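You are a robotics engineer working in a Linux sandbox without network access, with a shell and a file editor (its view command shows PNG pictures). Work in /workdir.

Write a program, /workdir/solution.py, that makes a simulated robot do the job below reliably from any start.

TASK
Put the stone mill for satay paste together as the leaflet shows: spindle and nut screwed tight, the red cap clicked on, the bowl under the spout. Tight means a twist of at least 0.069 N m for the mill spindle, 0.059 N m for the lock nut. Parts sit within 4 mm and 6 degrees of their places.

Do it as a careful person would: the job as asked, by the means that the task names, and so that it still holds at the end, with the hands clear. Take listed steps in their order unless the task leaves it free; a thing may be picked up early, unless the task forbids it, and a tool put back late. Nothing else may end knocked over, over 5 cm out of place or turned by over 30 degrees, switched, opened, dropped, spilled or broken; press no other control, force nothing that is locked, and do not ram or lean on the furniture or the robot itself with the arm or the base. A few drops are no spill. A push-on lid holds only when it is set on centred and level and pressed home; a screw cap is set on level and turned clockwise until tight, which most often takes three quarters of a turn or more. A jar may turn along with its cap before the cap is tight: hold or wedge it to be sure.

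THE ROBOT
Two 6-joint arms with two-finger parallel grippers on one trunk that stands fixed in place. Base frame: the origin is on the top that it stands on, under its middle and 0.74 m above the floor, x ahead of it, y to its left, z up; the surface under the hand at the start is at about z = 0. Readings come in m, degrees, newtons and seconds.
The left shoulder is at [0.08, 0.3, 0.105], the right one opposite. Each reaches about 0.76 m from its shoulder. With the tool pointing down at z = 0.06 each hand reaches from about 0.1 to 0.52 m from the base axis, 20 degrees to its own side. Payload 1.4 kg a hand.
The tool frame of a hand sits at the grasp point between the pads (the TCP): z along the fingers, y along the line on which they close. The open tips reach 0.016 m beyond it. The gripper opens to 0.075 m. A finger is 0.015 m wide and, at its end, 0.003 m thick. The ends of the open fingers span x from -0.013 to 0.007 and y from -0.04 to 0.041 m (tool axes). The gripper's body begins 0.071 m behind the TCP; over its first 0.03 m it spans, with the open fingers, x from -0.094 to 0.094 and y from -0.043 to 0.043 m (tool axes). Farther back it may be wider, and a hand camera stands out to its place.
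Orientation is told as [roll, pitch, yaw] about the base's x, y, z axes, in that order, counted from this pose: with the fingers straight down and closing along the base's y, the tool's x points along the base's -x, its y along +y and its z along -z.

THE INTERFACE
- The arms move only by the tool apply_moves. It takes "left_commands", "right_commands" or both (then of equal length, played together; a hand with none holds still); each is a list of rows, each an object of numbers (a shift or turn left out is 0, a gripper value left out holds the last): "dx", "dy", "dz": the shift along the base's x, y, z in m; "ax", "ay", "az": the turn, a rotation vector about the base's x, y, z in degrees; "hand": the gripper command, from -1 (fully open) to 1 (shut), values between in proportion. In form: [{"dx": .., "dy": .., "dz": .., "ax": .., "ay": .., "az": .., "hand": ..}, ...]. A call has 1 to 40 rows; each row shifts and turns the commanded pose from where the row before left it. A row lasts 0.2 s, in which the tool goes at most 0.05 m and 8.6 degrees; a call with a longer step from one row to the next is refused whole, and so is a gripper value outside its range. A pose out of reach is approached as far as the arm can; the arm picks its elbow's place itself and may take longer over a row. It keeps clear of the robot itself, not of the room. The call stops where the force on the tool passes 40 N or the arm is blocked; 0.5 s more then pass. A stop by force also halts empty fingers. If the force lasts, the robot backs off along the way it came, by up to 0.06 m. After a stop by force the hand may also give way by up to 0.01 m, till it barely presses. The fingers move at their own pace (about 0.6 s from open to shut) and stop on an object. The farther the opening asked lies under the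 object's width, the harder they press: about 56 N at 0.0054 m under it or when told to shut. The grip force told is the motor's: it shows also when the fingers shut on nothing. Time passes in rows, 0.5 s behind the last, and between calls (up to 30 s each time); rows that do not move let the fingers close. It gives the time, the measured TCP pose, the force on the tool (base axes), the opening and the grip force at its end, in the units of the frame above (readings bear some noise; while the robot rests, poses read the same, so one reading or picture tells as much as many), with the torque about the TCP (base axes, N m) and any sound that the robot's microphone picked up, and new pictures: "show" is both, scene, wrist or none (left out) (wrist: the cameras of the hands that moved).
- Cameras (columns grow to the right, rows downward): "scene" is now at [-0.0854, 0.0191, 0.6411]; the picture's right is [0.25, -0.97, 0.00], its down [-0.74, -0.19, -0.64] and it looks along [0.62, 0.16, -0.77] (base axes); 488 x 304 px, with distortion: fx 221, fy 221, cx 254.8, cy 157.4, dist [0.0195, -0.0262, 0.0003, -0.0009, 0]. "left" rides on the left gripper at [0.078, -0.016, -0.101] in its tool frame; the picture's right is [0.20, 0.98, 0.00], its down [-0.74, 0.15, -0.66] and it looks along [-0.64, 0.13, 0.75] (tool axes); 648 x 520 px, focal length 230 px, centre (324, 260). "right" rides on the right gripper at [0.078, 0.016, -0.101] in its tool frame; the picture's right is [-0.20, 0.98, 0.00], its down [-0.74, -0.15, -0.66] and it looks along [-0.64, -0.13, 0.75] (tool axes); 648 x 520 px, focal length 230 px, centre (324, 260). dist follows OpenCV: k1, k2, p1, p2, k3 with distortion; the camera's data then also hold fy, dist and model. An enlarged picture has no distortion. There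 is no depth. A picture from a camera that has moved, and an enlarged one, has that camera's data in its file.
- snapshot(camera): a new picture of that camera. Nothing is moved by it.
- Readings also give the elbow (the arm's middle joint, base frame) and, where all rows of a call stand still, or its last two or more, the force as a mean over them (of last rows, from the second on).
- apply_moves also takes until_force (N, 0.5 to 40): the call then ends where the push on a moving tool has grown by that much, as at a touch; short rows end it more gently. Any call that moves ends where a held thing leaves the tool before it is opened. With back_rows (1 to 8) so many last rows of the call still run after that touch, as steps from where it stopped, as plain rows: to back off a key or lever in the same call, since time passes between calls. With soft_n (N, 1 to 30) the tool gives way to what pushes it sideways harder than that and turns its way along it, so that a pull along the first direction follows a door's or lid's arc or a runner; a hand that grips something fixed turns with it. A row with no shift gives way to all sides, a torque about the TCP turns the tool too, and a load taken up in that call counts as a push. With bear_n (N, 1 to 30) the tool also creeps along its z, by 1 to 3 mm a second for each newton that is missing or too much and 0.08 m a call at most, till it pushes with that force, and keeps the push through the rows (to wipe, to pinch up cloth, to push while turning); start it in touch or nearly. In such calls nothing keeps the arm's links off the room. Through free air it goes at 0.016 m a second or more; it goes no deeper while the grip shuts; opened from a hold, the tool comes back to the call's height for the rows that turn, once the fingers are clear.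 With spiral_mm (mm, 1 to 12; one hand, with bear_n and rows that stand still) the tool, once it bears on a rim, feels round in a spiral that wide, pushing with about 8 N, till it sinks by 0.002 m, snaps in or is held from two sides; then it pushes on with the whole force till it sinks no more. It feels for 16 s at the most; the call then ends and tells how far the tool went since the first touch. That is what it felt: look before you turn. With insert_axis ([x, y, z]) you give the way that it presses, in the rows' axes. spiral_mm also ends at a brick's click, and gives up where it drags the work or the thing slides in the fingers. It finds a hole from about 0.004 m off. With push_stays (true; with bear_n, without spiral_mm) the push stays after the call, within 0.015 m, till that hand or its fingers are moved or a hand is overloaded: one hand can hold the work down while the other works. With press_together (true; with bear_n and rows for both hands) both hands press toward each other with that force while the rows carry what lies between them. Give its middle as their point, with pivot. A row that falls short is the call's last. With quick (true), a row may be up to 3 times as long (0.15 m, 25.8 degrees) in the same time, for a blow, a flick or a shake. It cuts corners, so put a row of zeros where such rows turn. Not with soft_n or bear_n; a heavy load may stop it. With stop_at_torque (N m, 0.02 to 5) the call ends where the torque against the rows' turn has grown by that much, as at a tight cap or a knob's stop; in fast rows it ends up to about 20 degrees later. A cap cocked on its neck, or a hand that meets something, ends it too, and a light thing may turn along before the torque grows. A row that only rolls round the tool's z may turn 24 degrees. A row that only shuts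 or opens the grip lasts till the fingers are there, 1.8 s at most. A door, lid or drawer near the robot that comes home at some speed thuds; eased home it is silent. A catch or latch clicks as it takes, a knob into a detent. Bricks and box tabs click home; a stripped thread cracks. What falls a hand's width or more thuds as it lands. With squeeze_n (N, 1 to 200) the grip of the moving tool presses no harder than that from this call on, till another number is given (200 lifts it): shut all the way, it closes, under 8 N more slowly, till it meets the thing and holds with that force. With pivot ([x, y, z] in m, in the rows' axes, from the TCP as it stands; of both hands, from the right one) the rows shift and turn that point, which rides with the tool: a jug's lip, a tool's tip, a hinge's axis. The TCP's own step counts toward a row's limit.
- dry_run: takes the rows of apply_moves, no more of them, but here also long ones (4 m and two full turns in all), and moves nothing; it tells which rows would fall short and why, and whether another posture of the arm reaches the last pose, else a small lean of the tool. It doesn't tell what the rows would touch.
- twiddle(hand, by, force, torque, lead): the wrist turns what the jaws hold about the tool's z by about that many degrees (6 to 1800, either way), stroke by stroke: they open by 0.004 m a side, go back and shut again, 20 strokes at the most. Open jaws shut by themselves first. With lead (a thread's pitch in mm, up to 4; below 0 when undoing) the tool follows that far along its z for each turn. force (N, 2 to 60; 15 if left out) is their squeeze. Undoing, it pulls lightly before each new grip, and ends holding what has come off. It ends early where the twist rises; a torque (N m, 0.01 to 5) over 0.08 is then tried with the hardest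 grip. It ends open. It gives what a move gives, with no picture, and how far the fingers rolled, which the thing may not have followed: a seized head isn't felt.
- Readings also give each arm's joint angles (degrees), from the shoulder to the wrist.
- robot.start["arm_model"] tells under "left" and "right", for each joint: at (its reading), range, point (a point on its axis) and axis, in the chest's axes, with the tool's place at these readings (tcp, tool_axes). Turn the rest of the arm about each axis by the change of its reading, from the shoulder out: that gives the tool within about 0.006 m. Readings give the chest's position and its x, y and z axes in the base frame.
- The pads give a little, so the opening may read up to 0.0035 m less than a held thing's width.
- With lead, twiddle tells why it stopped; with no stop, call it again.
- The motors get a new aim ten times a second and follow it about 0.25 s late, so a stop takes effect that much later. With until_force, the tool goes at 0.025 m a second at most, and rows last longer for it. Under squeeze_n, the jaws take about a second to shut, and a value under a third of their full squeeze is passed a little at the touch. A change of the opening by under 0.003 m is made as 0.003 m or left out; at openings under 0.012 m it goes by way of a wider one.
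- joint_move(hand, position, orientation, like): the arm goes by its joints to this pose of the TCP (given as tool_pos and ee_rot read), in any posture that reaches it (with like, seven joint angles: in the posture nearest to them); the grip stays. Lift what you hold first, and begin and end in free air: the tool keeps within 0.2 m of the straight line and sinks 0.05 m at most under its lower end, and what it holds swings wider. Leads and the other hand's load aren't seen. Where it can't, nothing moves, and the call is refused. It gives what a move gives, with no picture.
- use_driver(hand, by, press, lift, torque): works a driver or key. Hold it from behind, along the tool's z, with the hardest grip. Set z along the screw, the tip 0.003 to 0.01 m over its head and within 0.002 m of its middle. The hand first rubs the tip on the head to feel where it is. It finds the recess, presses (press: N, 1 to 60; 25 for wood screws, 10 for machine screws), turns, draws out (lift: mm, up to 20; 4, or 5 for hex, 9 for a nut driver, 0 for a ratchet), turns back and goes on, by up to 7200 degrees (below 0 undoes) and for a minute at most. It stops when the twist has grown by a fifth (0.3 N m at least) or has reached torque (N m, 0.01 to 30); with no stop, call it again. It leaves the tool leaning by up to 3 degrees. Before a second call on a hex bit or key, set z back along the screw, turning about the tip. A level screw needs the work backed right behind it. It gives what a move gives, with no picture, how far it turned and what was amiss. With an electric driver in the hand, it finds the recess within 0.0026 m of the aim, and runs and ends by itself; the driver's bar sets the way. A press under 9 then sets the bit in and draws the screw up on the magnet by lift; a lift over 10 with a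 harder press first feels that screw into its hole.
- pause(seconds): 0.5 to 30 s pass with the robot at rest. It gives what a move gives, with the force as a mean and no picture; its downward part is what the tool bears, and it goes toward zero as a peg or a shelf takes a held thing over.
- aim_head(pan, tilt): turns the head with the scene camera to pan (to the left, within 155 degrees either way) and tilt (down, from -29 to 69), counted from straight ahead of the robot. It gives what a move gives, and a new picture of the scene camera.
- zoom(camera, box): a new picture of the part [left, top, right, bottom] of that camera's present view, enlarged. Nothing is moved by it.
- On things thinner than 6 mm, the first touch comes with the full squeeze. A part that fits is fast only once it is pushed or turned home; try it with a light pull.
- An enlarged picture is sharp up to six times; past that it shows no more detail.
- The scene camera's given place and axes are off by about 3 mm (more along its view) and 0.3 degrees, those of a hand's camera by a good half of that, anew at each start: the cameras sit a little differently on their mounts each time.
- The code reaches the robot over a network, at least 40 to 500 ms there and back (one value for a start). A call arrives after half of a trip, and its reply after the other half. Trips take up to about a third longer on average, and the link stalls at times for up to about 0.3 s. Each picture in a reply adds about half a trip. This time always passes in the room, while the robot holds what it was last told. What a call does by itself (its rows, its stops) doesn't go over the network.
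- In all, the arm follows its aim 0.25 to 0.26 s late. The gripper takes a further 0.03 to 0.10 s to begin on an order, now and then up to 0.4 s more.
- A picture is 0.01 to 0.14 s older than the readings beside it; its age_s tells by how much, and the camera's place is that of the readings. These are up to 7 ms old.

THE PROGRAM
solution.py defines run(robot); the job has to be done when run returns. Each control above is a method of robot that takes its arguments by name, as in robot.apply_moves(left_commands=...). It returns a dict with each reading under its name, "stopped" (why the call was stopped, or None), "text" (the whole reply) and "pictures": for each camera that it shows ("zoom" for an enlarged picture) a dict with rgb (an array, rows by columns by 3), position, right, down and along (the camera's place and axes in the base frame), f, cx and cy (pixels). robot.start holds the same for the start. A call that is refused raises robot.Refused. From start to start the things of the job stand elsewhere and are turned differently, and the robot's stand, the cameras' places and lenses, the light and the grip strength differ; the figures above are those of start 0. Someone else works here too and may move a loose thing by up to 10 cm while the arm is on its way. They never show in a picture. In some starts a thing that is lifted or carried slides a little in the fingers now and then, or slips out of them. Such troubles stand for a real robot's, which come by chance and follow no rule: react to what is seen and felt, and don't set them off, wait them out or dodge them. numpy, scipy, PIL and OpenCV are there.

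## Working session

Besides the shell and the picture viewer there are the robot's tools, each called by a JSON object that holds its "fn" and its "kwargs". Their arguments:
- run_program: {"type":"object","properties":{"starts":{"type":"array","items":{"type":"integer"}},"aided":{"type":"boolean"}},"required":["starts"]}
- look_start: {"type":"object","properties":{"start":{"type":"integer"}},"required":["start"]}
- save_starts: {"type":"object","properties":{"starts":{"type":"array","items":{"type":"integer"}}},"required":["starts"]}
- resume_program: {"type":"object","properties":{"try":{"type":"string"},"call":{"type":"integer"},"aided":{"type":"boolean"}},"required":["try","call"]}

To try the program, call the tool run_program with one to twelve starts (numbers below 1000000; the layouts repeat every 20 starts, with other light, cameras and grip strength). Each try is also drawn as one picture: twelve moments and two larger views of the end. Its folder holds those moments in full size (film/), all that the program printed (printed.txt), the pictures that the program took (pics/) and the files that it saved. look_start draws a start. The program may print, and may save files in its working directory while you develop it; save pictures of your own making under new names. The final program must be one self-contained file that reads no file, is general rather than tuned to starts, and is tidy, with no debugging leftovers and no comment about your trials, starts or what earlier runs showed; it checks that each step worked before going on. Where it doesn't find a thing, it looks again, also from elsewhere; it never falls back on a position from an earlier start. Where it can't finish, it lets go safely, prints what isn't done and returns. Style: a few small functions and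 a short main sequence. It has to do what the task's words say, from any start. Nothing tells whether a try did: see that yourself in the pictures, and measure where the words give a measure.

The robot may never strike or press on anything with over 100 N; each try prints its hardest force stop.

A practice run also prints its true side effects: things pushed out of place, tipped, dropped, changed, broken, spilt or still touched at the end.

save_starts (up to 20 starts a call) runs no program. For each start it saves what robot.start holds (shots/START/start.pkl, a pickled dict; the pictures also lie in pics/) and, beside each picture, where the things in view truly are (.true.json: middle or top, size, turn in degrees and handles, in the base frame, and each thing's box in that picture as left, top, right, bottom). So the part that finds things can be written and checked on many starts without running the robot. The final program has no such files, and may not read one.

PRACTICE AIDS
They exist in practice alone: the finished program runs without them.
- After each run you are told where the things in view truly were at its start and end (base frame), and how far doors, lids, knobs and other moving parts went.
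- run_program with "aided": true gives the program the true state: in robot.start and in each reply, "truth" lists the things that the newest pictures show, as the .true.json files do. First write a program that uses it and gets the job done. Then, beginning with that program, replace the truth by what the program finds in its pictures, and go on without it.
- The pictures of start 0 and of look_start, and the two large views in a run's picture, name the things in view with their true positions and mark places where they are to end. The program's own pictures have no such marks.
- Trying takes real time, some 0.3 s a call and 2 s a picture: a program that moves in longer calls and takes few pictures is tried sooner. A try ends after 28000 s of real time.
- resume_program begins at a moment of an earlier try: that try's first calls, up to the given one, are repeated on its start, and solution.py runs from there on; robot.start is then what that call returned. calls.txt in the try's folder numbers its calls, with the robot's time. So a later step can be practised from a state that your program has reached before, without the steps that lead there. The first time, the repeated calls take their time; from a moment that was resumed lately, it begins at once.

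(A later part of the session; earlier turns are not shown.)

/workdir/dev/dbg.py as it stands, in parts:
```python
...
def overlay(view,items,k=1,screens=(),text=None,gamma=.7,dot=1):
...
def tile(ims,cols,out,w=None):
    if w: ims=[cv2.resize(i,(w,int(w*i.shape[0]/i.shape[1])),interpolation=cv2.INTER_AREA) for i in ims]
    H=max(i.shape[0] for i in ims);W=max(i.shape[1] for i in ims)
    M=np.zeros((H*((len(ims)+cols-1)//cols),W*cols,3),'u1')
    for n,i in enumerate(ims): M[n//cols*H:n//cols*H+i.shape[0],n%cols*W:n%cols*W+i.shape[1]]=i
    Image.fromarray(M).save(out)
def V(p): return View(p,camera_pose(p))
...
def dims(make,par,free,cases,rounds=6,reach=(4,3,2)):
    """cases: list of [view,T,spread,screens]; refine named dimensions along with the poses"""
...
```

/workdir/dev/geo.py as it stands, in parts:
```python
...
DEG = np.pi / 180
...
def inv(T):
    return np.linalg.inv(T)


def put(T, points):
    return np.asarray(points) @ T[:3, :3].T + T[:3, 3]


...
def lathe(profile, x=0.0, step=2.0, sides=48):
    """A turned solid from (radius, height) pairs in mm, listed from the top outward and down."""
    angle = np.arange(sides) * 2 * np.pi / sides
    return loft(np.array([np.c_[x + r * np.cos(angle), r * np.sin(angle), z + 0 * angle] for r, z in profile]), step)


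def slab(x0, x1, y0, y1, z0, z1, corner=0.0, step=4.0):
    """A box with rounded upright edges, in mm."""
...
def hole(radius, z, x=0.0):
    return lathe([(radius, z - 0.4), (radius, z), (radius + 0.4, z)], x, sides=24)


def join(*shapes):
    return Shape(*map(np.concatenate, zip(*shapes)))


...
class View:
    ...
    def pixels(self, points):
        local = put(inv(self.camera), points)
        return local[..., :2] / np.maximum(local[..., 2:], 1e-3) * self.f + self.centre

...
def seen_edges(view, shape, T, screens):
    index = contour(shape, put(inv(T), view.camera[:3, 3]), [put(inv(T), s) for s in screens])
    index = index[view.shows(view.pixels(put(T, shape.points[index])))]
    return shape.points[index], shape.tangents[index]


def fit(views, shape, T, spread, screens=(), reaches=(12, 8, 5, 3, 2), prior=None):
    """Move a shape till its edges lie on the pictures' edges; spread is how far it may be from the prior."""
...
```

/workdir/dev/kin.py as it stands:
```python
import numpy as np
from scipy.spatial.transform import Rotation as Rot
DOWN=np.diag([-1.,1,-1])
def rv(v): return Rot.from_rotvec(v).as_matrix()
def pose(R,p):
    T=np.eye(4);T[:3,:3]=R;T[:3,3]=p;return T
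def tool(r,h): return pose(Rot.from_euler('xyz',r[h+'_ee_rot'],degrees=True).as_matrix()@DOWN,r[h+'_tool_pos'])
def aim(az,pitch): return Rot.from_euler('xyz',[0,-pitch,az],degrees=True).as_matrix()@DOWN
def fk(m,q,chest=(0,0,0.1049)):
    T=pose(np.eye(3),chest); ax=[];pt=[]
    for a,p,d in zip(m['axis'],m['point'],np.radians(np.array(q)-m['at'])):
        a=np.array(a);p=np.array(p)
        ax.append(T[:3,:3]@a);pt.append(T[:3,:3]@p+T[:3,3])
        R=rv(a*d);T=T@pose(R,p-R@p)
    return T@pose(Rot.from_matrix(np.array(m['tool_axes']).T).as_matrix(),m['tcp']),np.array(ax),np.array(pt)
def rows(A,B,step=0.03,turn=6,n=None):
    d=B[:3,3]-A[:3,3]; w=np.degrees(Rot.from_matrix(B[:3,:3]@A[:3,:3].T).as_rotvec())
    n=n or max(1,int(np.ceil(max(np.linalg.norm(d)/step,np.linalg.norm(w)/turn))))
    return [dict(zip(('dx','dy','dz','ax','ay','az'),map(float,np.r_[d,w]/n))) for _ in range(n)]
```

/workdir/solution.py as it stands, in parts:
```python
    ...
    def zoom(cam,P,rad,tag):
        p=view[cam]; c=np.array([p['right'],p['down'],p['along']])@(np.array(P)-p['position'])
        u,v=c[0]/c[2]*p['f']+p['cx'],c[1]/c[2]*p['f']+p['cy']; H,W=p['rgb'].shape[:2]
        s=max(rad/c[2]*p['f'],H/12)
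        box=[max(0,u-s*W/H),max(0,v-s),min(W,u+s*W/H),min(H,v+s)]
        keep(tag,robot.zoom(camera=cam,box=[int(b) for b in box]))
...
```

View /tmp/a.png

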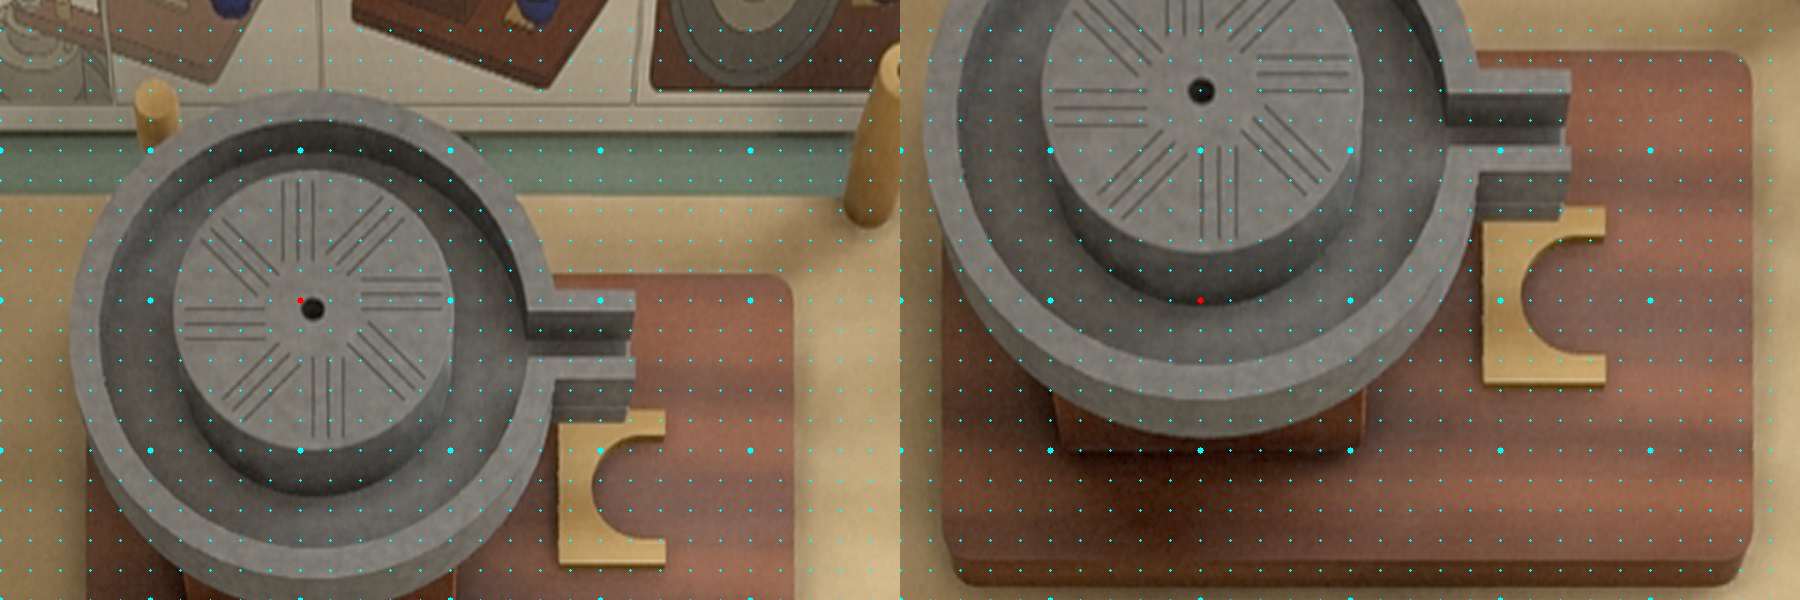

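```bash
cd /workdir; python3 dev/a4.py
```

```text
1212 600
0.014134407043457031 0.5187437641767116 [-2.26 -4.61 -1.49 -0.04  0.02  0.01]
0.48016132131680933 [ -3.5  -10.14  11.83  -0.11  -3.88  -1.18]
0.4799114917472168 [ 2.03 -6.56 10.06 -0.07 -3.01 -1.58]
0.3586060599421416 [ -2.77 -14.32   7.65   1.13   0.96  -1.3 ]
```

View /tmp/a.png

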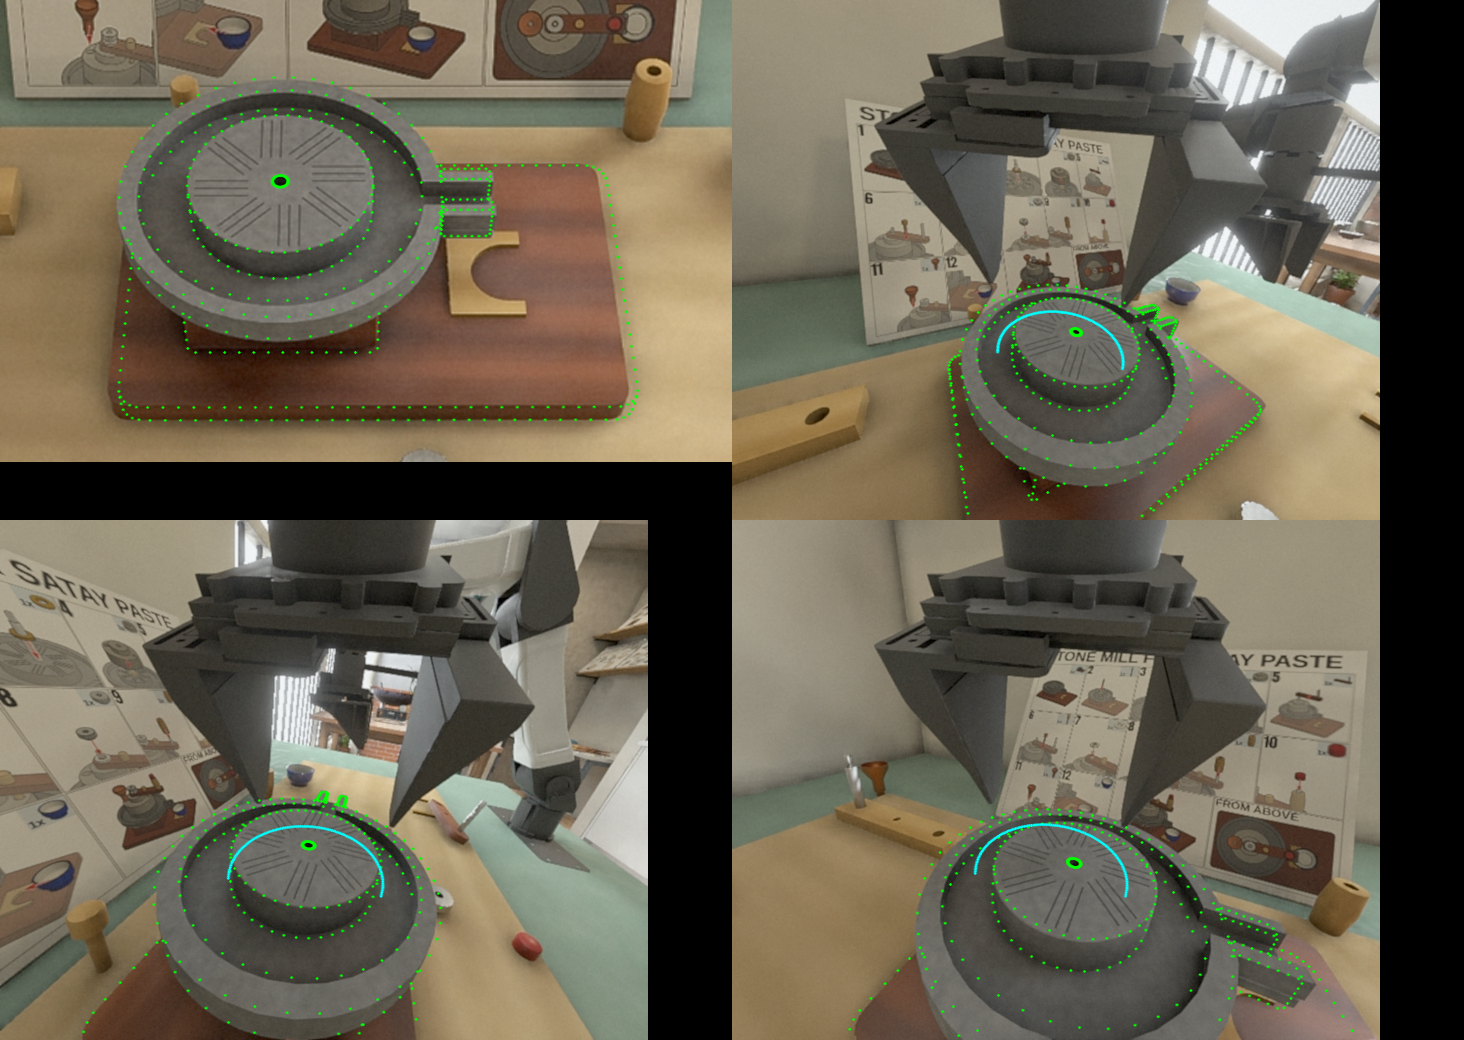

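```bash
cd /workdir; cat dev/kin.py > solution.py; cat >> solution.py <<'EOF'
import time,pickle
def run(robot):
    r=robot.start; cmd={h:tool(r,h) for h in ('left','right')}; log=[('start',r)]; truth={}
    def keep(tag,res):
        for t in res.get('truth',[]): truth[t['name']]=t
        log.append((tag,res))
        return res
    def go(h,B,tag='',hand=None,**kw):
        nonlocal r
        R=rows(cmd[h],B,step=.04,turn=8)
        if hand is not None: R[0]['hand']=hand
        r=robot.apply_moves(**{h+'_commands':R+[{}]},**kw); cmd[h]=B
        if r['stopped']: print(tag,r['stopped'])
        keep(tag,r)
    park={h:pose(aim(s*5,75),[.40,s*.33,.40]) for h,s in (('left',1),('right',-1))}
    for h in cmd:
        B=cmd[h].copy();B[2,3]+=.04; go(h,B); go(h,park[h])
    p=keep('scene',robot.aim_head(pan=0,tilt=55))['pictures']['scene']
    f=p['f']; w=int(.5*f); hh=int(w*308/488)
    for v in (-.30*f,0.01*f):
        for u in (-.96*f,-.48*f,0,.48*f):
            u0=int(np.clip(p['cx']+u-.01*f,0,488-w)); v0=int(p['cy']+v)
            keep('survey',robot.zoom(camera='scene',box=[u0,v0,u0+w,v0+hh]))
    for u in (-.48*f,0):
        u0=int(p['cx']+u-.01*f); v0=int(p['cy']+.25*f)
        keep('survey',robot.zoom(camera='scene',box=[u0,v0,u0+w,v0+hh]))
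    c=np.array(truth['stone mill base']['centre'])+[0,.045,.045]
    k=int(abs(truth['grip cap']['yaw']))
    if k in (5,38,34,18,11):
      rng=np.random.default_rng(k)
      for h,s in (('left',1),('right',-1)):
        go(h,pose(aim(-s*30,40),[.33,s*.15,.22]))
        for i in range(16):
            while 1:
                d=c[:2]-[.06,s*.3]; az=np.degrees(np.arctan2(d[1],d[0]))+rng.uniform(-55,55); pitch=rng.uniform(0,45)
                back=rng.uniform(0,.2)
                P=np.r_[c[:2]-back*np.array([np.cos(np.radians(az)),np.sin(np.radians(az))])+rng.uniform(-.04,.04,2),rng.uniform(.15,.2)]
                R=rows(cmd[h],pose(aim(az,pitch),P),n=1)
                if P[0]>.2 and 'fall short' not in robot.dry_run(**{h+'_commands':R})['text']: break
            go(h,pose(aim(az,pitch),P),'calib '+h,show='wrist')
        go(h,pose(aim(-s*30,40),[.33,s*.15,.22])); go(h,park[h])
      if k==5:
        go('left',pose(aim(0,40),[.33,.12,.22]))
        for hand in (-1,0,1):
            go('left',cmd['left'],hand=hand);go('left',cmd['left'],'own %g'%hand,show='wrist')
        for hand,(az,pt,P) in ((1,(70,35,[.30,.04,.16])),(1,(90,48,[.33,.03,.19])),(-1,(90,48,[.33,.03,.19]))):
            go('left',cmd['left'],hand=hand)
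            go('right',pose(aim(az,pt),P),'other',show='wrist')
        go('right',park['right'])
    pickle.dump(log,open('log.pkl','wb'))
EOF
```

```text
(no output)
```

{"fn": "run_program", "kwargs": {"starts": [0,1,2,3,4,5,6,7,8,9], "aided": true}}

```text
start 0: the program ran to its end; ended at 166 s after 111 calls; force stops 0; side effects: none; picture: runs/007_start0/film.png
truly, at the start (base frame, m): brass bearing ring middle [0.274, 0.185, 0.019], turned -90.0 degrees; upper millstone middle [0.271, 0.331, 0.034], turned 87.0 degrees; crank arm middle [0.223, -0.235, 0.046], turned 95.0 degrees; drive peg middle [0.524, 0.083, 0.036], turned -42.0 degrees; white washer middle [0.274, 0.12, 0.018], turned -90.0 degrees; crank grip middle [0.54, -0.188, 0.033], turned 148.0 degrees; small blue bowl middle [0.506, -0.267, 0.025], turned 49.0 degrees; mill spindle middle [0.474, 0.345, 0.055], turned -90.0 degrees; lock nut middle [0.289, -0.047, 0.016], turned -33.0 degrees; grip cap middle [0.219, -0.023, 0.016], turned -5.0 degrees; stone mill base middle [0.414, -0.02, 0.054], turned -90.0 degrees; stone mill board middle [0.374, -0.015, 0.014], turned -90.0 degrees; stone mill leaflet middle [0.669, -0.015, 0.133], turned -90.0 degrees
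truly, at the end (base frame, m): brass bearing ring middle [0.274, 0.185, 0.019], turned -90.0 degrees; upper millstone middle [0.271, 0.331, 0.034], turned 87.0 degrees; crank arm middle [0.223, -0.235, 0.046], turned 95.0 degrees; drive peg middle [0.524, 0.083, 0.036], turned -42.0 degrees; white washer middle [0.274, 0.12, 0.018], turned -90.0 degrees; crank grip middle [0.54, -0.188, 0.033], turned 148.0 degrees; feed hopper middle [0.54, 0.411, 0.03], turned -73.0 degrees; small blue bowl middle [0.506, -0.267, 0.025], turned 49.0 degrees; mill spindle middle [0.474, 0.345, 0.055], turned -90.0 degrees; lock nut middle [0.289, -0.047, 0.016], turned -33.0 degrees; grip cap middle [0.219, -0.023, 0.016], turned -5.0 degrees; stone mill base middle [0.414, -0.02, 0.054], turned -90.0 degrees; stone mill board middle [0.374, -0.015, 0.014], turned -90.0 degrees; stone mill leaflet middle [0.669, -0.015, 0.133], turned -90.0 degrees

start 1: the program ran to its end; ended at 89 s after 92 calls; force stops 0; side effects: none; picture: runs/007_start1/film.png
truly, at the start (base frame, m): brass bearing ring middle [0.274, 0.285, 0.019], turned -90.0 degrees; upper millstone middle [0.381, 0.414, 0.034], turned -92.0 degrees; crank arm middle [0.166, -0.191, 0.039], turned -120.0 degrees; drive peg middle [0.427, 0.324, 0.036], turned 121.0 degrees; white washer middle [0.274, 0.22, 0.018], turned -90.0 degrees; crank grip middle [0.451, -0.197, 0.033], turned 45.0 degrees; feed hopper middle [0.557, 0.392, 0.03], turned 77.0 degrees; small blue bowl middle [0.377, -0.258, 0.025], turned -117.0 degrees; mill spindle middle [0.474, 0.445, 0.055], turned -90.0 degrees; lock nut middle [0.225, 0.257, 0.016], turned -172.0 degrees; grip cap middle [0.153, 0.032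, 0.007], turned 38.0 degrees; stone mill base middle [0.414, 0.08, 0.054], turned -90.0 degrees; stone mill board middle [0.374, 0.085, 0.014], turned -90.0 degrees; stone mill leaflet middle [0.664, 0.09, 0.133], turned -89.0 degrees
truly, at the end (base frame, m): brass bearing ring middle [0.274, 0.285, 0.019], turned -90.0 degrees; upper millstone middle [0.381, 0.414, 0.034], turned -92.0 degrees; crank arm middle [0.166, -0.191, 0.039], turned -120.0 degrees; drive peg middle [0.427, 0.324, 0.036], turned 121.0 degrees; white washer middle [0.274, 0.22, 0.018], turned -90.0 degrees; crank grip middle [0.451, -0.197, 0.033], turned 45.0 degrees; feed hopper middle [0.557, 0.392, 0.03], turned 77.0 degrees; small blue bowl middle [0.377, -0.258, 0.025], turned -117.0 degrees; mill spindle middle [0.474, 0.445, 0.055], turned -90.0 degrees; lock nut middle [0.225, 0.257, 0.016], turned -172.0 degrees; grip cap middle [0.153, 0.032, 0.007], turned 38.0 degrees; stone mill base middle [0.414, 0.08, 0.054], turned -90.0 degrees

start 2: the program ran to its end; ended at 109 s after 90 calls; force stops 0; side effects: none; picture: runs/007_start2/film.png
truly, at the start (base frame, m): brass bearing ring middle [0.224, 0.135, 0.019], turned -90.0 degrees; upper millstone middle [0.293, 0.315, 0.034], turned 164.0 degrees; crank arm middle [0.253, -0.319, 0.046], turned 91.0 degrees; drive peg middle [0.435, 0.379, 0.027], turned -134.0 degrees; white washer middle [0.224, 0.07, 0.018], turned -90.0 degrees; crank grip middle [0.49, -0.229, 0.033], turned 50.0 degrees; feed hopper middle [0.186, 0.237, 0.039], turned 47.0 degrees; small blue bowl middle [0.436, -0.303, 0.025], turned 93.0 degrees; mill spindle middle [0.424, 0.295, 0.055], turned -90.0 degrees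; lock nut middle [0.263, 0.194, 0.016], turned 88.0 degrees; grip cap middle [0.203, -0.135, 0.016], turned -34.0 degrees; stone mill base middle [0.364, -0.07, 0.054], turned -90.0 degrees; stone mill board middle [0.324, -0.065, 0.014], turned -90.0 degrees; stone mill leaflet middle [0.619, -0.071, 0.133], turned -90.0 degrees
truly, at the end (base frame, m): brass bearing ring middle [0.224, 0.135, 0.019], turned -90.0 degrees; upper millstone middle [0.293, 0.315, 0.034], turned 164.0 degrees; crank arm middle [0.253, -0.319, 0.046], turned 91.0 degrees; drive peg middle [0.435, 0.379, 0.027], turned -134.0 degrees; white washer middle [0.224, 0.07, 0.018], turned -90.0 degrees; crank grip middle [0.49, -0.229, 0.033], turned 50.0 degrees; feed hopper middle [0.186, 0.237, 0.039], turned 47.0 degrees; small blue bowl middle [0.436, -0.303, 0.025], turned 93.0 degrees; mill spindle middle [0.424, 0.295, 0.055], turned -90.0 degrees; lock nut middle [0.263, 0.194, 0.016], turned 88.0 degrees; grip cap middle [0.203, -0.135, 0.016], turned -34.0 degrees; stone mill base middle [0.364, -0.07, 0.054], turned -90.0 degrees; stone mill leaflet middle [0.619, -0.071, 0.133], turned -90.0 degrees

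start 3: the program ran to its end; ended at 12 s after 15 calls; force stops 0; side effects: none; picture: runs/007_start3/film.png
truly, at the start (base frame, m): brass bearing ring middle [0.274, 0.235, 0.019], turned -90.0 degrees; upper millstone middle [0.352, 0.442, 0.034], turned -169.0 degrees; crank arm middle [0.193, -0.226, 0.042], turned 119.0 degrees; drive peg middle [0.53, 0.153, 0.036], turned -141.0 degrees; white washer middle [0.274, 0.17, 0.018], turned -90.0 degrees; crank grip middle [0.35, -0.139, 0.033], turned -45.0 degrees; feed hopper middle [0.405, 0.2, 0.039], turned -90.0 degrees; small blue bowl middle [0.446, -0.256, 0.025], turned 141.0 degrees; lock nut middle [0.139, 0.161, 0.007], turned 37.0 degrees; grip cap middle [0.276, -0.093, 0.016], turned 156.0 degrees; stone mill base middle [0.414, 0.03, 0.054], turned -90.0 degrees; stone mill board middle [0.374, 0.035, 0.014], turned -90.0 degrees; stone mill leaflet middle [0.659, 0.046, 0.133], turned -91.0 degrees
truly, at the end (base frame, m): brass bearing ring middle [0.274, 0.235, 0.019], turned -90.0 degrees; upper millstone middle [0.352, 0.442, 0.034], turned -169.0 degrees; crank arm middle [0.193, -0.226, 0.042], turned 119.0 degrees; drive peg middle [0.53, 0.153, 0.036], turned -141.0 degrees; white washer middle [0.274, 0.17, 0.018], turned -90.0 degrees; crank grip middle [0.35, -0.139, 0.033], turned -45.0 degrees; feed hopper middle [0.405, 0.2, 0.039], turned -90.0 degrees; small blue bowl middle [0.446, -0.256, 0.025], turned 141.0 degrees; mill spindle middle [0.474, 0.395, 0.055], turned -90.0 degrees; lock nut middle [0.139, 0.161, 0.007], turned 37.0 degrees; grip cap middle [0.276, -0.093, 0.016], turned 156.0 degrees; stone mill base middle [0.414, 0.03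, 0.054], turned -90.0 degrees

start 4: the program ran to its end; ended at 11 s after 15 calls; force stops 0; side effects: none; picture: runs/007_start4/film.png
truly, at the start (base frame, m): brass bearing ring middle [0.274, 0.185, 0.019], turned -90.0 degrees; upper millstone middle [0.3, 0.302, 0.034], turned 140.0 degrees; crank arm middle [0.212, -0.199, 0.044], turned -136.0 degrees; drive peg middle [0.343, 0.398, 0.012], turned 72.0 degrees; white washer middle [0.274, 0.12, 0.018], turned -90.0 degrees; crank grip middle [0.404, -0.24, 0.033], turned 14.0 degrees; feed hopper middle [0.405, 0.252, 0.039], turned -156.0 degrees; small blue bowl middle [0.45, -0.323, 0.025], turned -108.0 degrees; mill spindle middle [0.474, 0.345, 0.055], turned -90.0 degrees; lock nut middle [0.279, -0.041, 0.016], turned 23.0 degrees; grip cap middle [0.158, -0.014, 0.009], turned 86.0 degrees; stone mill base middle [0.414, -0.02, 0.054], turned -90.0 degrees; stone mill leaflet middle [0.663, -0.122, 0.133], turned -88.0 degrees; stone mill board middle [0.374, -0.015, 0.014], turned -90.0 degrees
truly, at the end (base frame, m): brass bearing ring middle [0.274, 0.185, 0.019], turned -90.0 degrees; upper millstone middle [0.3, 0.302, 0.034], turned 140.0 degrees; crank arm middle [0.212, -0.199, 0.044], turned -136.0 degrees; drive peg middle [0.343, 0.398, 0.012], turned 72.0 degrees; white washer middle [0.274, 0.12, 0.018], turned -90.0 degrees; crank grip middle [0.404, -0.24, 0.033], turned 14.0 degrees; feed hopper middle [0.405, 0.252, 0.039], turned -156.0 degrees; small blue bowl middle [0.45, -0.323, 0.025], turned -108.0 degrees; mill spindle middle [0.474, 0.345, 0.055], turned -90.0 degrees; lock nut middle [0.279, -0.041, 0.016], turned 23.0 degrees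; grip cap middle [0.158, -0.014, 0.009], turned 86.0 degrees; stone mill leaflet middle [0.663, -0.122, 0.133], turned -88.0 degrees

start 5: the program crashed; ended at 15 s after 14 calls; force stops 0; side effects: none; picture: runs/007_start5/film.png
truly, at the start (base frame, m): brass bearing ring middle [0.274, 0.185, 0.019], turned -90.0 degrees; upper millstone middle [0.399, 0.256, 0.034], turned -64.0 degrees; crank arm middle [0.17, -0.192, 0.039], turned 119.0 degrees; drive peg middle [0.506, 0.338, 0.036], turned -88.0 degrees; white washer middle [0.274, 0.12, 0.018], turned -90.0 degrees; crank grip middle [0.491, -0.372, 0.033], turned 180.0 degrees; small blue bowl middle [0.361, -0.386, 0.025], turned -112.0 degrees; mill spindle middle [0.474, 0.345, 0.055], turned -90.0 degrees; lock nut middle [0.227, 0.187, 0.016], turned 63.0 degrees; grip cap middle [0.235, -0.076, 0.016], turned 38.0 degrees; stone mill base middle [0.414, -0.02, 0.054], turned -90.0 degrees; stone mill board middle [0.374, -0.015, 0.014], turned -90.0 degrees; stone mill leaflet middle [0.669, -0.015, 0.133], turned -90.0 degrees
truly, at the end (base frame, m): brass bearing ring middle [0.274, 0.185, 0.019], turned -90.0 degrees; upper millstone middle [0.399, 0.256, 0.034], turned -64.0 degrees; crank arm middle [0.17, -0.192, 0.039], turned 119.0 degrees; drive peg middle [0.506, 0.338, 0.036], turned -88.0 degrees; white washer middle [0.274, 0.12, 0.018], turned -90.0 degrees; crank grip middle [0.491, -0.372, 0.033], turned 180.0 degrees; feed hopper middle [0.528, 0.425, 0.03], turned -146.0 degrees; small blue bowl middle [0.361, -0.386, 0.025], turned -112.0 degrees; mill spindle middle [0.474, 0.345, 0.055], turned -90.0 degrees; lock nut middle [0.227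, 0.187, 0.016], turned 63.0 degrees; grip cap middle [0.235, -0.076, 0.016], turned 38.0 degrees
Traceback (most recent call last):
  File "solution.py", line 45, in run
    keep('survey',robot.zoom(camera='scene',box=[u0,v0,u0+w,v0+hh]))
                  ~~~~~~~~~~^^^^^^^^^^^^^^^^^^^^^^^^^^^^^^^^^^^^^^^
Refused: 305 is not a number from 0 to 304

start 6: the program ran to its end; ended at 87 s after 101 calls; force stops 0; side effects: none; picture: runs/007_start6/film.png
truly, at the start (base frame, m): brass bearing ring middle [0.274, 0.135, 0.019], turned -90.0 degrees; upper millstone middle [0.329, 0.323, 0.034], turned 137.0 degrees; crank arm middle [0.273, -0.295, 0.051], turned 95.0 degrees; drive peg middle [0.348, 0.23, 0.036], turned -148.0 degrees; white washer middle [0.274, 0.07, 0.018], turned -90.0 degrees; crank grip middle [0.524, -0.107, 0.033], turned -177.0 degrees; feed hopper middle [0.512, 0.34, 0.039], turned 41.0 degrees; small blue bowl middle [0.4, -0.44, 0.025], turned 146.0 degrees; mill spindle middle [0.474, 0.295, 0.055], turned -90.0 degrees; lock nut middle [0.194, 0.032, 0.009], turned 9.0 degrees; grip cap middle [0.264, -0.129, 0.016], turned 18.0 degrees; stone mill base middle [0.414, -0.07, 0.054], turned -90.0 degrees; stone mill board middle [0.374, -0.065, 0.014], turned -90.0 degrees; stone mill leaflet middle [0.664, -0.065, 0.133], turned -89.0 degrees
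truly, at the end (base frame, m): brass bearing ring middle [0.274, 0.135, 0.019], turned -90.0 degrees; upper millstone middle [0.329, 0.323, 0.034], turned 137.0 degrees; crank arm middle [0.273, -0.295, 0.051], turned 95.0 degrees; drive peg middle [0.348, 0.23, 0.036], turned -148.0 degrees; white washer middle [0.274, 0.07, 0.018], turned -90.0 degrees; crank grip middle [0.524, -0.107, 0.033], turned -177.0 degrees; feed hopper middle [0.512, 0.34, 0.039], turned 41.0 degrees; small blue bowl middle [0.4, -0.44, 0.025], turned 146.0 degrees; mill spindle middle [0.474, 0.295, 0.055], turned -90.0 degrees; lock nut middle [0.194, 0.032, 0.009], turned 9.0 degrees; grip cap middle [0.264, -0.129, 0.016], turned 18.0 degrees; stone mill base middle [0.414, -0.07, 0.054], turned -90.0 degrees

start 7: the program crashed; ended at 11 s after 14 calls; force stops 0; side effects: none; picture: runs/007_start7/film.png
truly, at the start (base frame, m): brass bearing ring middle [0.274, 0.285, 0.019], turned -90.0 degrees; upper millstone middle [0.409, 0.357, 0.034], turned -6.0 degrees; crank arm middle [0.203, -0.177, 0.044], turned -78.0 degrees; drive peg middle [0.484, 0.491, 0.036], turned -166.0 degrees; white washer middle [0.274, 0.22, 0.018], turned -90.0 degrees; crank grip middle [0.47, -0.105, 0.033], turned 90.0 degrees; feed hopper middle [0.512, 0.28, 0.039], turned -4.0 degrees; small blue bowl middle [0.41, -0.226, 0.025], turned -9.0 degrees; mill spindle middle [0.474, 0.445, 0.055], turned -90.0 degrees; lock nut middle [0.217, 0.214, 0.016], turned -155.0 degrees; grip cap middle [0.154, 0.071, 0.007], turned 11.0 degrees; fire extinguisher middle [-0.199, 0.609, 0.02], turned 0.0 degrees; stone mill base middle [0.414, 0.08, 0.054], turned -90.0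 degrees; stone mill board middle [0.374, 0.085, 0.014], turned -90.0 degrees; stone mill leaflet middle [0.664, 0.037, 0.133], turned -90.0 degrees
truly, at the end (base frame, m): brass bearing ring middle [0.274, 0.285, 0.019], turned -90.0 degrees; upper millstone middle [0.409, 0.357, 0.034], turned -6.0 degrees; crank arm middle [0.203, -0.177, 0.044], turned -78.0 degrees; drive peg middle [0.484, 0.491, 0.036], turned -166.0 degrees; white washer middle [0.274, 0.22, 0.018], turned -90.0 degrees; crank grip middle [0.47, -0.105, 0.033], turned 90.0 degrees; feed hopper middle [0.512, 0.28, 0.039], turned -4.0 degrees; small blue bowl middle [0.41, -0.226, 0.025], turned -9.0 degrees; mill spindle middle [0.474, 0.445, 0.055], turned -90.0 degrees; lock nut middle [0.217, 0.214, 0.016], turned -155.0 degrees; grip cap middle [0.154, 0.071, 0.007], turned 11.0 degrees; stone mill base middle [0.414, 0.08, 0.054], turned -90.0 degrees
Traceback (most recent call last):
  File "solution.py", line 45, in run
    keep('survey',robot.zoom(camera='scene',box=[u0,v0,u0+w,v0+hh]))
                  ~~~~~~~~~~^^^^^^^^^^^^^^^^^^^^^^^^^^^^^^^^^^^^^^^
Refused: 305 is not a number from 0 to 304

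start 8: the program ran to its end; ended at 10 s after 15 calls; force stops 0; side effects: none; picture: runs/007_start8/film.png
truly, at the start (base frame, m): brass bearing ring middle [0.274, 0.185, 0.019], turned -90.0 degrees; upper millstone middle [0.353, 0.338, 0.034], turned 144.0 degrees; crank arm middle [0.193, -0.197, 0.042], turned 151.0 degrees; drive peg middle [0.5, 0.429, 0.007], turned 32.0 degrees; white washer middle [0.274, 0.12, 0.018], turned -90.0 degrees; crank grip middle [0.563, -0.124, 0.025], turned -102.0 degrees; feed hopper middle [0.492, 0.166, 0.039], turned -102.0 degrees; small blue bowl middle [0.378, -0.247, 0.025], turned 95.0 degrees; mill spindle middle [0.474, 0.345, 0.055], turned -90.0 degrees; lock nut middle [0.293, 0.07, 0.016], turned 127.0 degrees; grip cap middle [0.194, -0.009, 0.011], turned 104.0 degrees; stone mill base middle [0.414, -0.02, 0.054], turned -90.0 degrees; stone mill board middle [0.374, -0.015, 0.014], turned -90.0 degrees; stone mill leaflet middle [0.669, -0.015, 0.133], turned -90.0 degrees
truly, at the end (base frame, m): brass bearing ring middle [0.274, 0.185, 0.019], turned -90.0 degrees; upper millstone middle [0.353, 0.338, 0.034], turned 144.0 degrees; crank arm middle [0.193, -0.197, 0.042], turned 151.0 degrees; drive peg middle [0.5, 0.429, 0.007], turned 32.0 degrees; white washer middle [0.274, 0.12, 0.018], turned -90.0 degrees; crank grip middle [0.563, -0.124, 0.025], turned -102.0 degrees; feed hopper middle [0.492, 0.166, 0.039], turned -102.0 degrees; small blue bowl middle [0.378, -0.247, 0.025], turned 95.0 degrees; mill spindle middle [0.474, 0.345, 0.055], turned -90.0 degrees; lock nut middle [0.293, 0.07, 0.016], turned 127.0 degrees; grip cap middle [0.194, -0.009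, 0.011], turned 104.0 degrees

start 9: the program ran to its end; ended at 10 s after 15 calls; force stops 0; side effects: none; picture: runs/007_start9/film.png
truly, at the start (base frame, m): brass bearing ring middle [0.224, 0.135, 0.019], turned -90.0 degrees; upper millstone middle [0.296, 0.274, 0.034], turned -71.0 degrees; crank arm middle [0.16, 0.029, 0.045], turned 40.0 degrees; drive peg middle [0.503, 0.376, 0.027], turned 131.0 degrees; white washer middle [0.225, 0.071, 0.018], turned -90.0 degrees; crank grip middle [0.311, -0.326, 0.033], turned 111.0 degrees; feed hopper middle [0.454, 0.191, 0.039], turned 100.0 degrees; small blue bowl middle [0.451, -0.314, 0.025], turned -16.0 degrees; mill spindle middle [0.424, 0.295, 0.055], turned -90.0 degrees; lock nut middle [0.169, 0.158, 0.016], turned -177.0 degrees; grip cap middle [0.091, -0.104, 0.007], turned -58.0 degrees; stone mill base middle [0.364, -0.07, 0.054], turned -90.0 degrees; stone mill board middle [0.324, -0.065, 0.014], turned -90.0 degrees; stone mill leaflet middle [0.616, -0.108, 0.133], turned -90.0 degrees
truly, at the end (base frame, m): brass bearing ring middle [0.224, 0.135, 0.019], turned -90.0 degrees; upper millstone middle [0.296, 0.274, 0.034], turned -71.0 degrees; crank arm middle [0.16, 0.029, 0.045], turned 40.0 degrees; drive peg middle [0.503, 0.376, 0.027], turned 131.0 degrees; white washer middle [0.225, 0.071, 0.018], turned -90.0 degrees; crank grip middle [0.311, -0.326, 0.033], turned 111.0 degrees; feed hopper middle [0.454, 0.191, 0.039], turned 100.0 degrees; small blue bowl middle [0.451, -0.314, 0.025], turned -16.0 degrees; mill spindle middle [0.424, 0.295, 0.055], turned -90.0 degrees; lock nut middle [0.169, 0.158, 0.016], turned -177.0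 degrees; grip cap middle [0.091, -0.104, 0.007], turned -58.0 degrees; stone mill leaflet middle [0.616, -0.108, 0.133], turned -90.0 degrees; stone mill base middle [0.364, -0.07, 0.054], turned -90.0 degrees
```

```bash
cd /workdir; cat >> dev/geo.py <<'EOF'


def edge_maps(view, slack):
    """For eight directions, how clearly an edge of that direction lies within slack pixels."""
    gx, gy = view.slopes
    xx, xy, yy = (gx * gx).sum(2), (gx * gy).sum(2), (gy * gy).sum(2)
    maps = []
    for c, s in [(np.cos(a), np.sin(a)) for a in np.arange(8) * np.pi / 8]:
        along = np.abs(c * c * xx + 2 * c * s * xy + s * s * yy)
        steep = np.maximum(np.sqrt(along) - 1.5 * np.sqrt(np.abs(xx + yy - along)), 0).astype("f4") ** 2
        clear = cv2.dilate(steep / (steep + np.float32(view.noise ** 2)), np.ones((2 * slack + 1,) * 2))
        maps.append(cv2.blur(clear, (slack + 1 | 1,) * 2))
    return maps


def slides(view, shape, T, reach, screens=(), slack=2, count=4):
    """The poses, slid across the view by up to reach pixels, at which the shape meets most edges."""
    points, tangents = seen_edges(view, shape, T, screens)
    if len(points) < 10:
        return [T]
    points, reach = put(T, points), int(reach)
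    normals = view.normals(points, tangents @ T[:3, :3].T)
    maps = [np.pad(m, reach, constant_values=0.1) for m in edge_maps(view, slack)]
    bins = np.round(np.arctan2(normals[:, 1], normals[:, 0]) * 8 / np.pi).astype(int) % 8
    votes = sum(maps[b][v:v + 2 * reach + 1, u:u + 2 * reach + 1] for b, (u, v) in zip(bins, np.round(view.pixels(points)).astype(int)))
    peaks = np.argwhere(votes == cv2.dilate(votes, np.ones((9, 9))))
    peaks = peaks[np.argsort(-votes[tuple(peaks.T)])[:count], ::-1] - reach
    depth = put(inv(view.camera), points)[:, 2].mean()
    return [pose(view.camera[:3, :2] @ peak * depth / view.f) @ T for peak in peaks]
EOF
cat > dev/a5.py <<'EOF'
from dbg import *
import kin
def mill(r1=47,rh=4,zf=-20,ri=72,ro=82,zr=-6,zb=-26,rb=80,zp=-78,xs=107,ws=14,wi=7,zs=-26,ped=50,x0=-90,x1=180,w=85,cr=12,zt=-90):
    return join(lathe([(r1-2,0),(r1,0),(r1,zf),(ri,zf),(ri,zr),(ro,zr),(rb,zb),(0,zb)],step=12),lathe([(0,0),(r1-2,0)]),hole(rh,0.01),
      slab(82,xs,wi,ws,zs,zr,step=7),slab(82,xs,-ws,-wi,zs,zr,step=7),slab(-ped,ped,-ped,ped,zp,zb,step=8.1),slab(x0,x1,-w,w,zt,zp,cr,step=8.1))
if __name__=='__main__':
  sh=mill(); cases=[]; meta=[]
  for s in (0,1,2,6):
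    log=pickle.load(open(f'runs/007_start{s}/log.pkl','rb'))
    c=[t for _,r in log for t in r.get('truth',[]) if t['name']=='stone mill base'][0]['centre']
    T0=pose(np.array(c)+[0,.045,.045],[0,0,-90*DEG])
    for tag,r in log:
        if not tag.startswith('calib'): continue
        h=tag[6:]; v=V(r['pictures'][h])
        Fs=[fit([v],sh,T,[.02]*3+[.08]*3,reaches=(15,15,12,8,8,5,3,2)) for T in slides(v,sh,T0,60,slack=3)]
        F=max(Fs,key=lambda f:f.score)
        cases.append([v,F.pose,[.02]*3+[.08]*3,()]); meta.append((s,h,T0,{k:x for k,x in r.items() if k not in('pictures','truth','text')},log[0][1]['arm_model'][h]))
  import inspect
  par={k:p.default for k,p in inspect.signature(mill).parameters.items()}
  par=dims(mill,par,[k for k in par if k not in('x1',)],cases,rounds=8)
  sh=mill(**par); out=[]
  for c,m in zip(cases,meta):
      v=c[0]; F=max([fit([v],sh,T,[.02]*3+[.08]*3,reaches=(15,15,12,8,8,5,3,2)) for T in slides(v,sh,m[2],60,slack=3)+[c[1]]],key=lambda f:f.score)
      c[1]=F.pose
      out.append(m+(F,v.camera))
  pickle.dump(out,open('dev/calib.pkl','wb'))
  tile([overlay(c[0],[(sh,c[1])]) for c in cases[::22]],3,'/tmp/a.png')
EOF
time python3 dev/a5.py
```

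```text
Traceback (most recent call last):
  File "/workdir/dev/a5.py", line 7, in <module>
    sh=mill(); cases=[]; meta=[]
  File "/workdir/dev/a5.py", line 4, in mill
    return join(lathe([(r1-2,0),(r1,0),(r1,zf),(ri,zf),(ri,zr),(ro,zr),(rb,zb),(0,zb)],step=12),lathe([(0,0),(r1-2,0)]),hole(rh,0.01),
                                                                                                ~~~~~^^^^^^^^^^^^^^^^^^
  File "/workdir/dev/geo.py", line 65, in lathe
    return loft(np.array([np.c_[x + r * np.cos(angle), r * np.sin(angle), z + 0 * angle] for r, z in profile]), step)
  File "/workdir/dev/geo.py", line 53, in loft
    share = np.concatenate([(np.arange(n) + 0.5) / n for n in count])[:, None]
            ~~~~~~~~~~~~~~^^^^^^^^^^^^^^^^^^^^^^^^^^^^^^^^^^^^^^^^^^^
ValueError: need at least one array to concatenate

real	0m0.879s
user	0m0.577s
sys	0m0.176s
```

```bash
cd /workdir; sed -i 's/lathe(\[(r1-2,0),(r1,0)/lathe([(0,0),(r1,0)/; s/lathe(\[(0,0),(r1-2,0)\]),//' dev/a5.py; time python3 dev/a5.py
```

```text
r1=46.93(0.02), rh=3.81(0.03), zf=-19.61(0.03), ri=72.93(0.03), ro=83.18(0.03), zr=-8.86(0.02), zb=-24.20(0.06), rb=82.91(0.04), zp=-75.90(0.04), xs=108.80(0.05), ws=15.09(0.04), wi=7.74(0.04), zs=-26.60(0.08), ped=48.71(0.03), x0=-90.06(0.05), w=85.03(0.03), cr=10.69(0.08), zt=-89.61(0.05)
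scores [0.8  0.77 0.66 0.81 0.67 0.83 0.79 0.81 0.73 0.82 0.82 0.7  0.78 0.76 0.78 0.76 0.73 0.84 0.84 0.74 0.83 0.78 0.73 0.71 0.68 0.73 0.8  0.75 0.67 0.73 0.69 0.74 0.71 0.83 0.88 0.83 0.83 0.86 0.87
 0.86 0.82 0.85 0.86 0.84 0.81 0.86 0.89 0.82 0.73 0.7  0.67 0.73 0.66 0.71 0.7  0.78 0.74 0.66 0.71 0.79 0.7  0.45 0.55 0.65 0.86 0.86 0.68 0.85 0.84 0.76 0.85 0.64 0.82 0.85 0.73 0.59 0.82 0.85
 0.8  0.77 0.81 0.79 0.83 0.68 0.84 0.82 0.75 0.73 0.81 0.72 0.78 0.84 0.69 0.74 0.81 0.82 0.86 0.84 0.87 0.86 0.81 0.65 0.89 0.88 0.77 0.72 0.73 0.81 0.79 0.9  0.8  0.83 0.81 0.78 0.79 0.83 0.72
 0.7  0.74 0.81 0.71 0.84 0.68 0.77 0.78 0.83 0.71 0.77]
real	0m57.280s
user	1m45.704s
sys	0m4.114s
```

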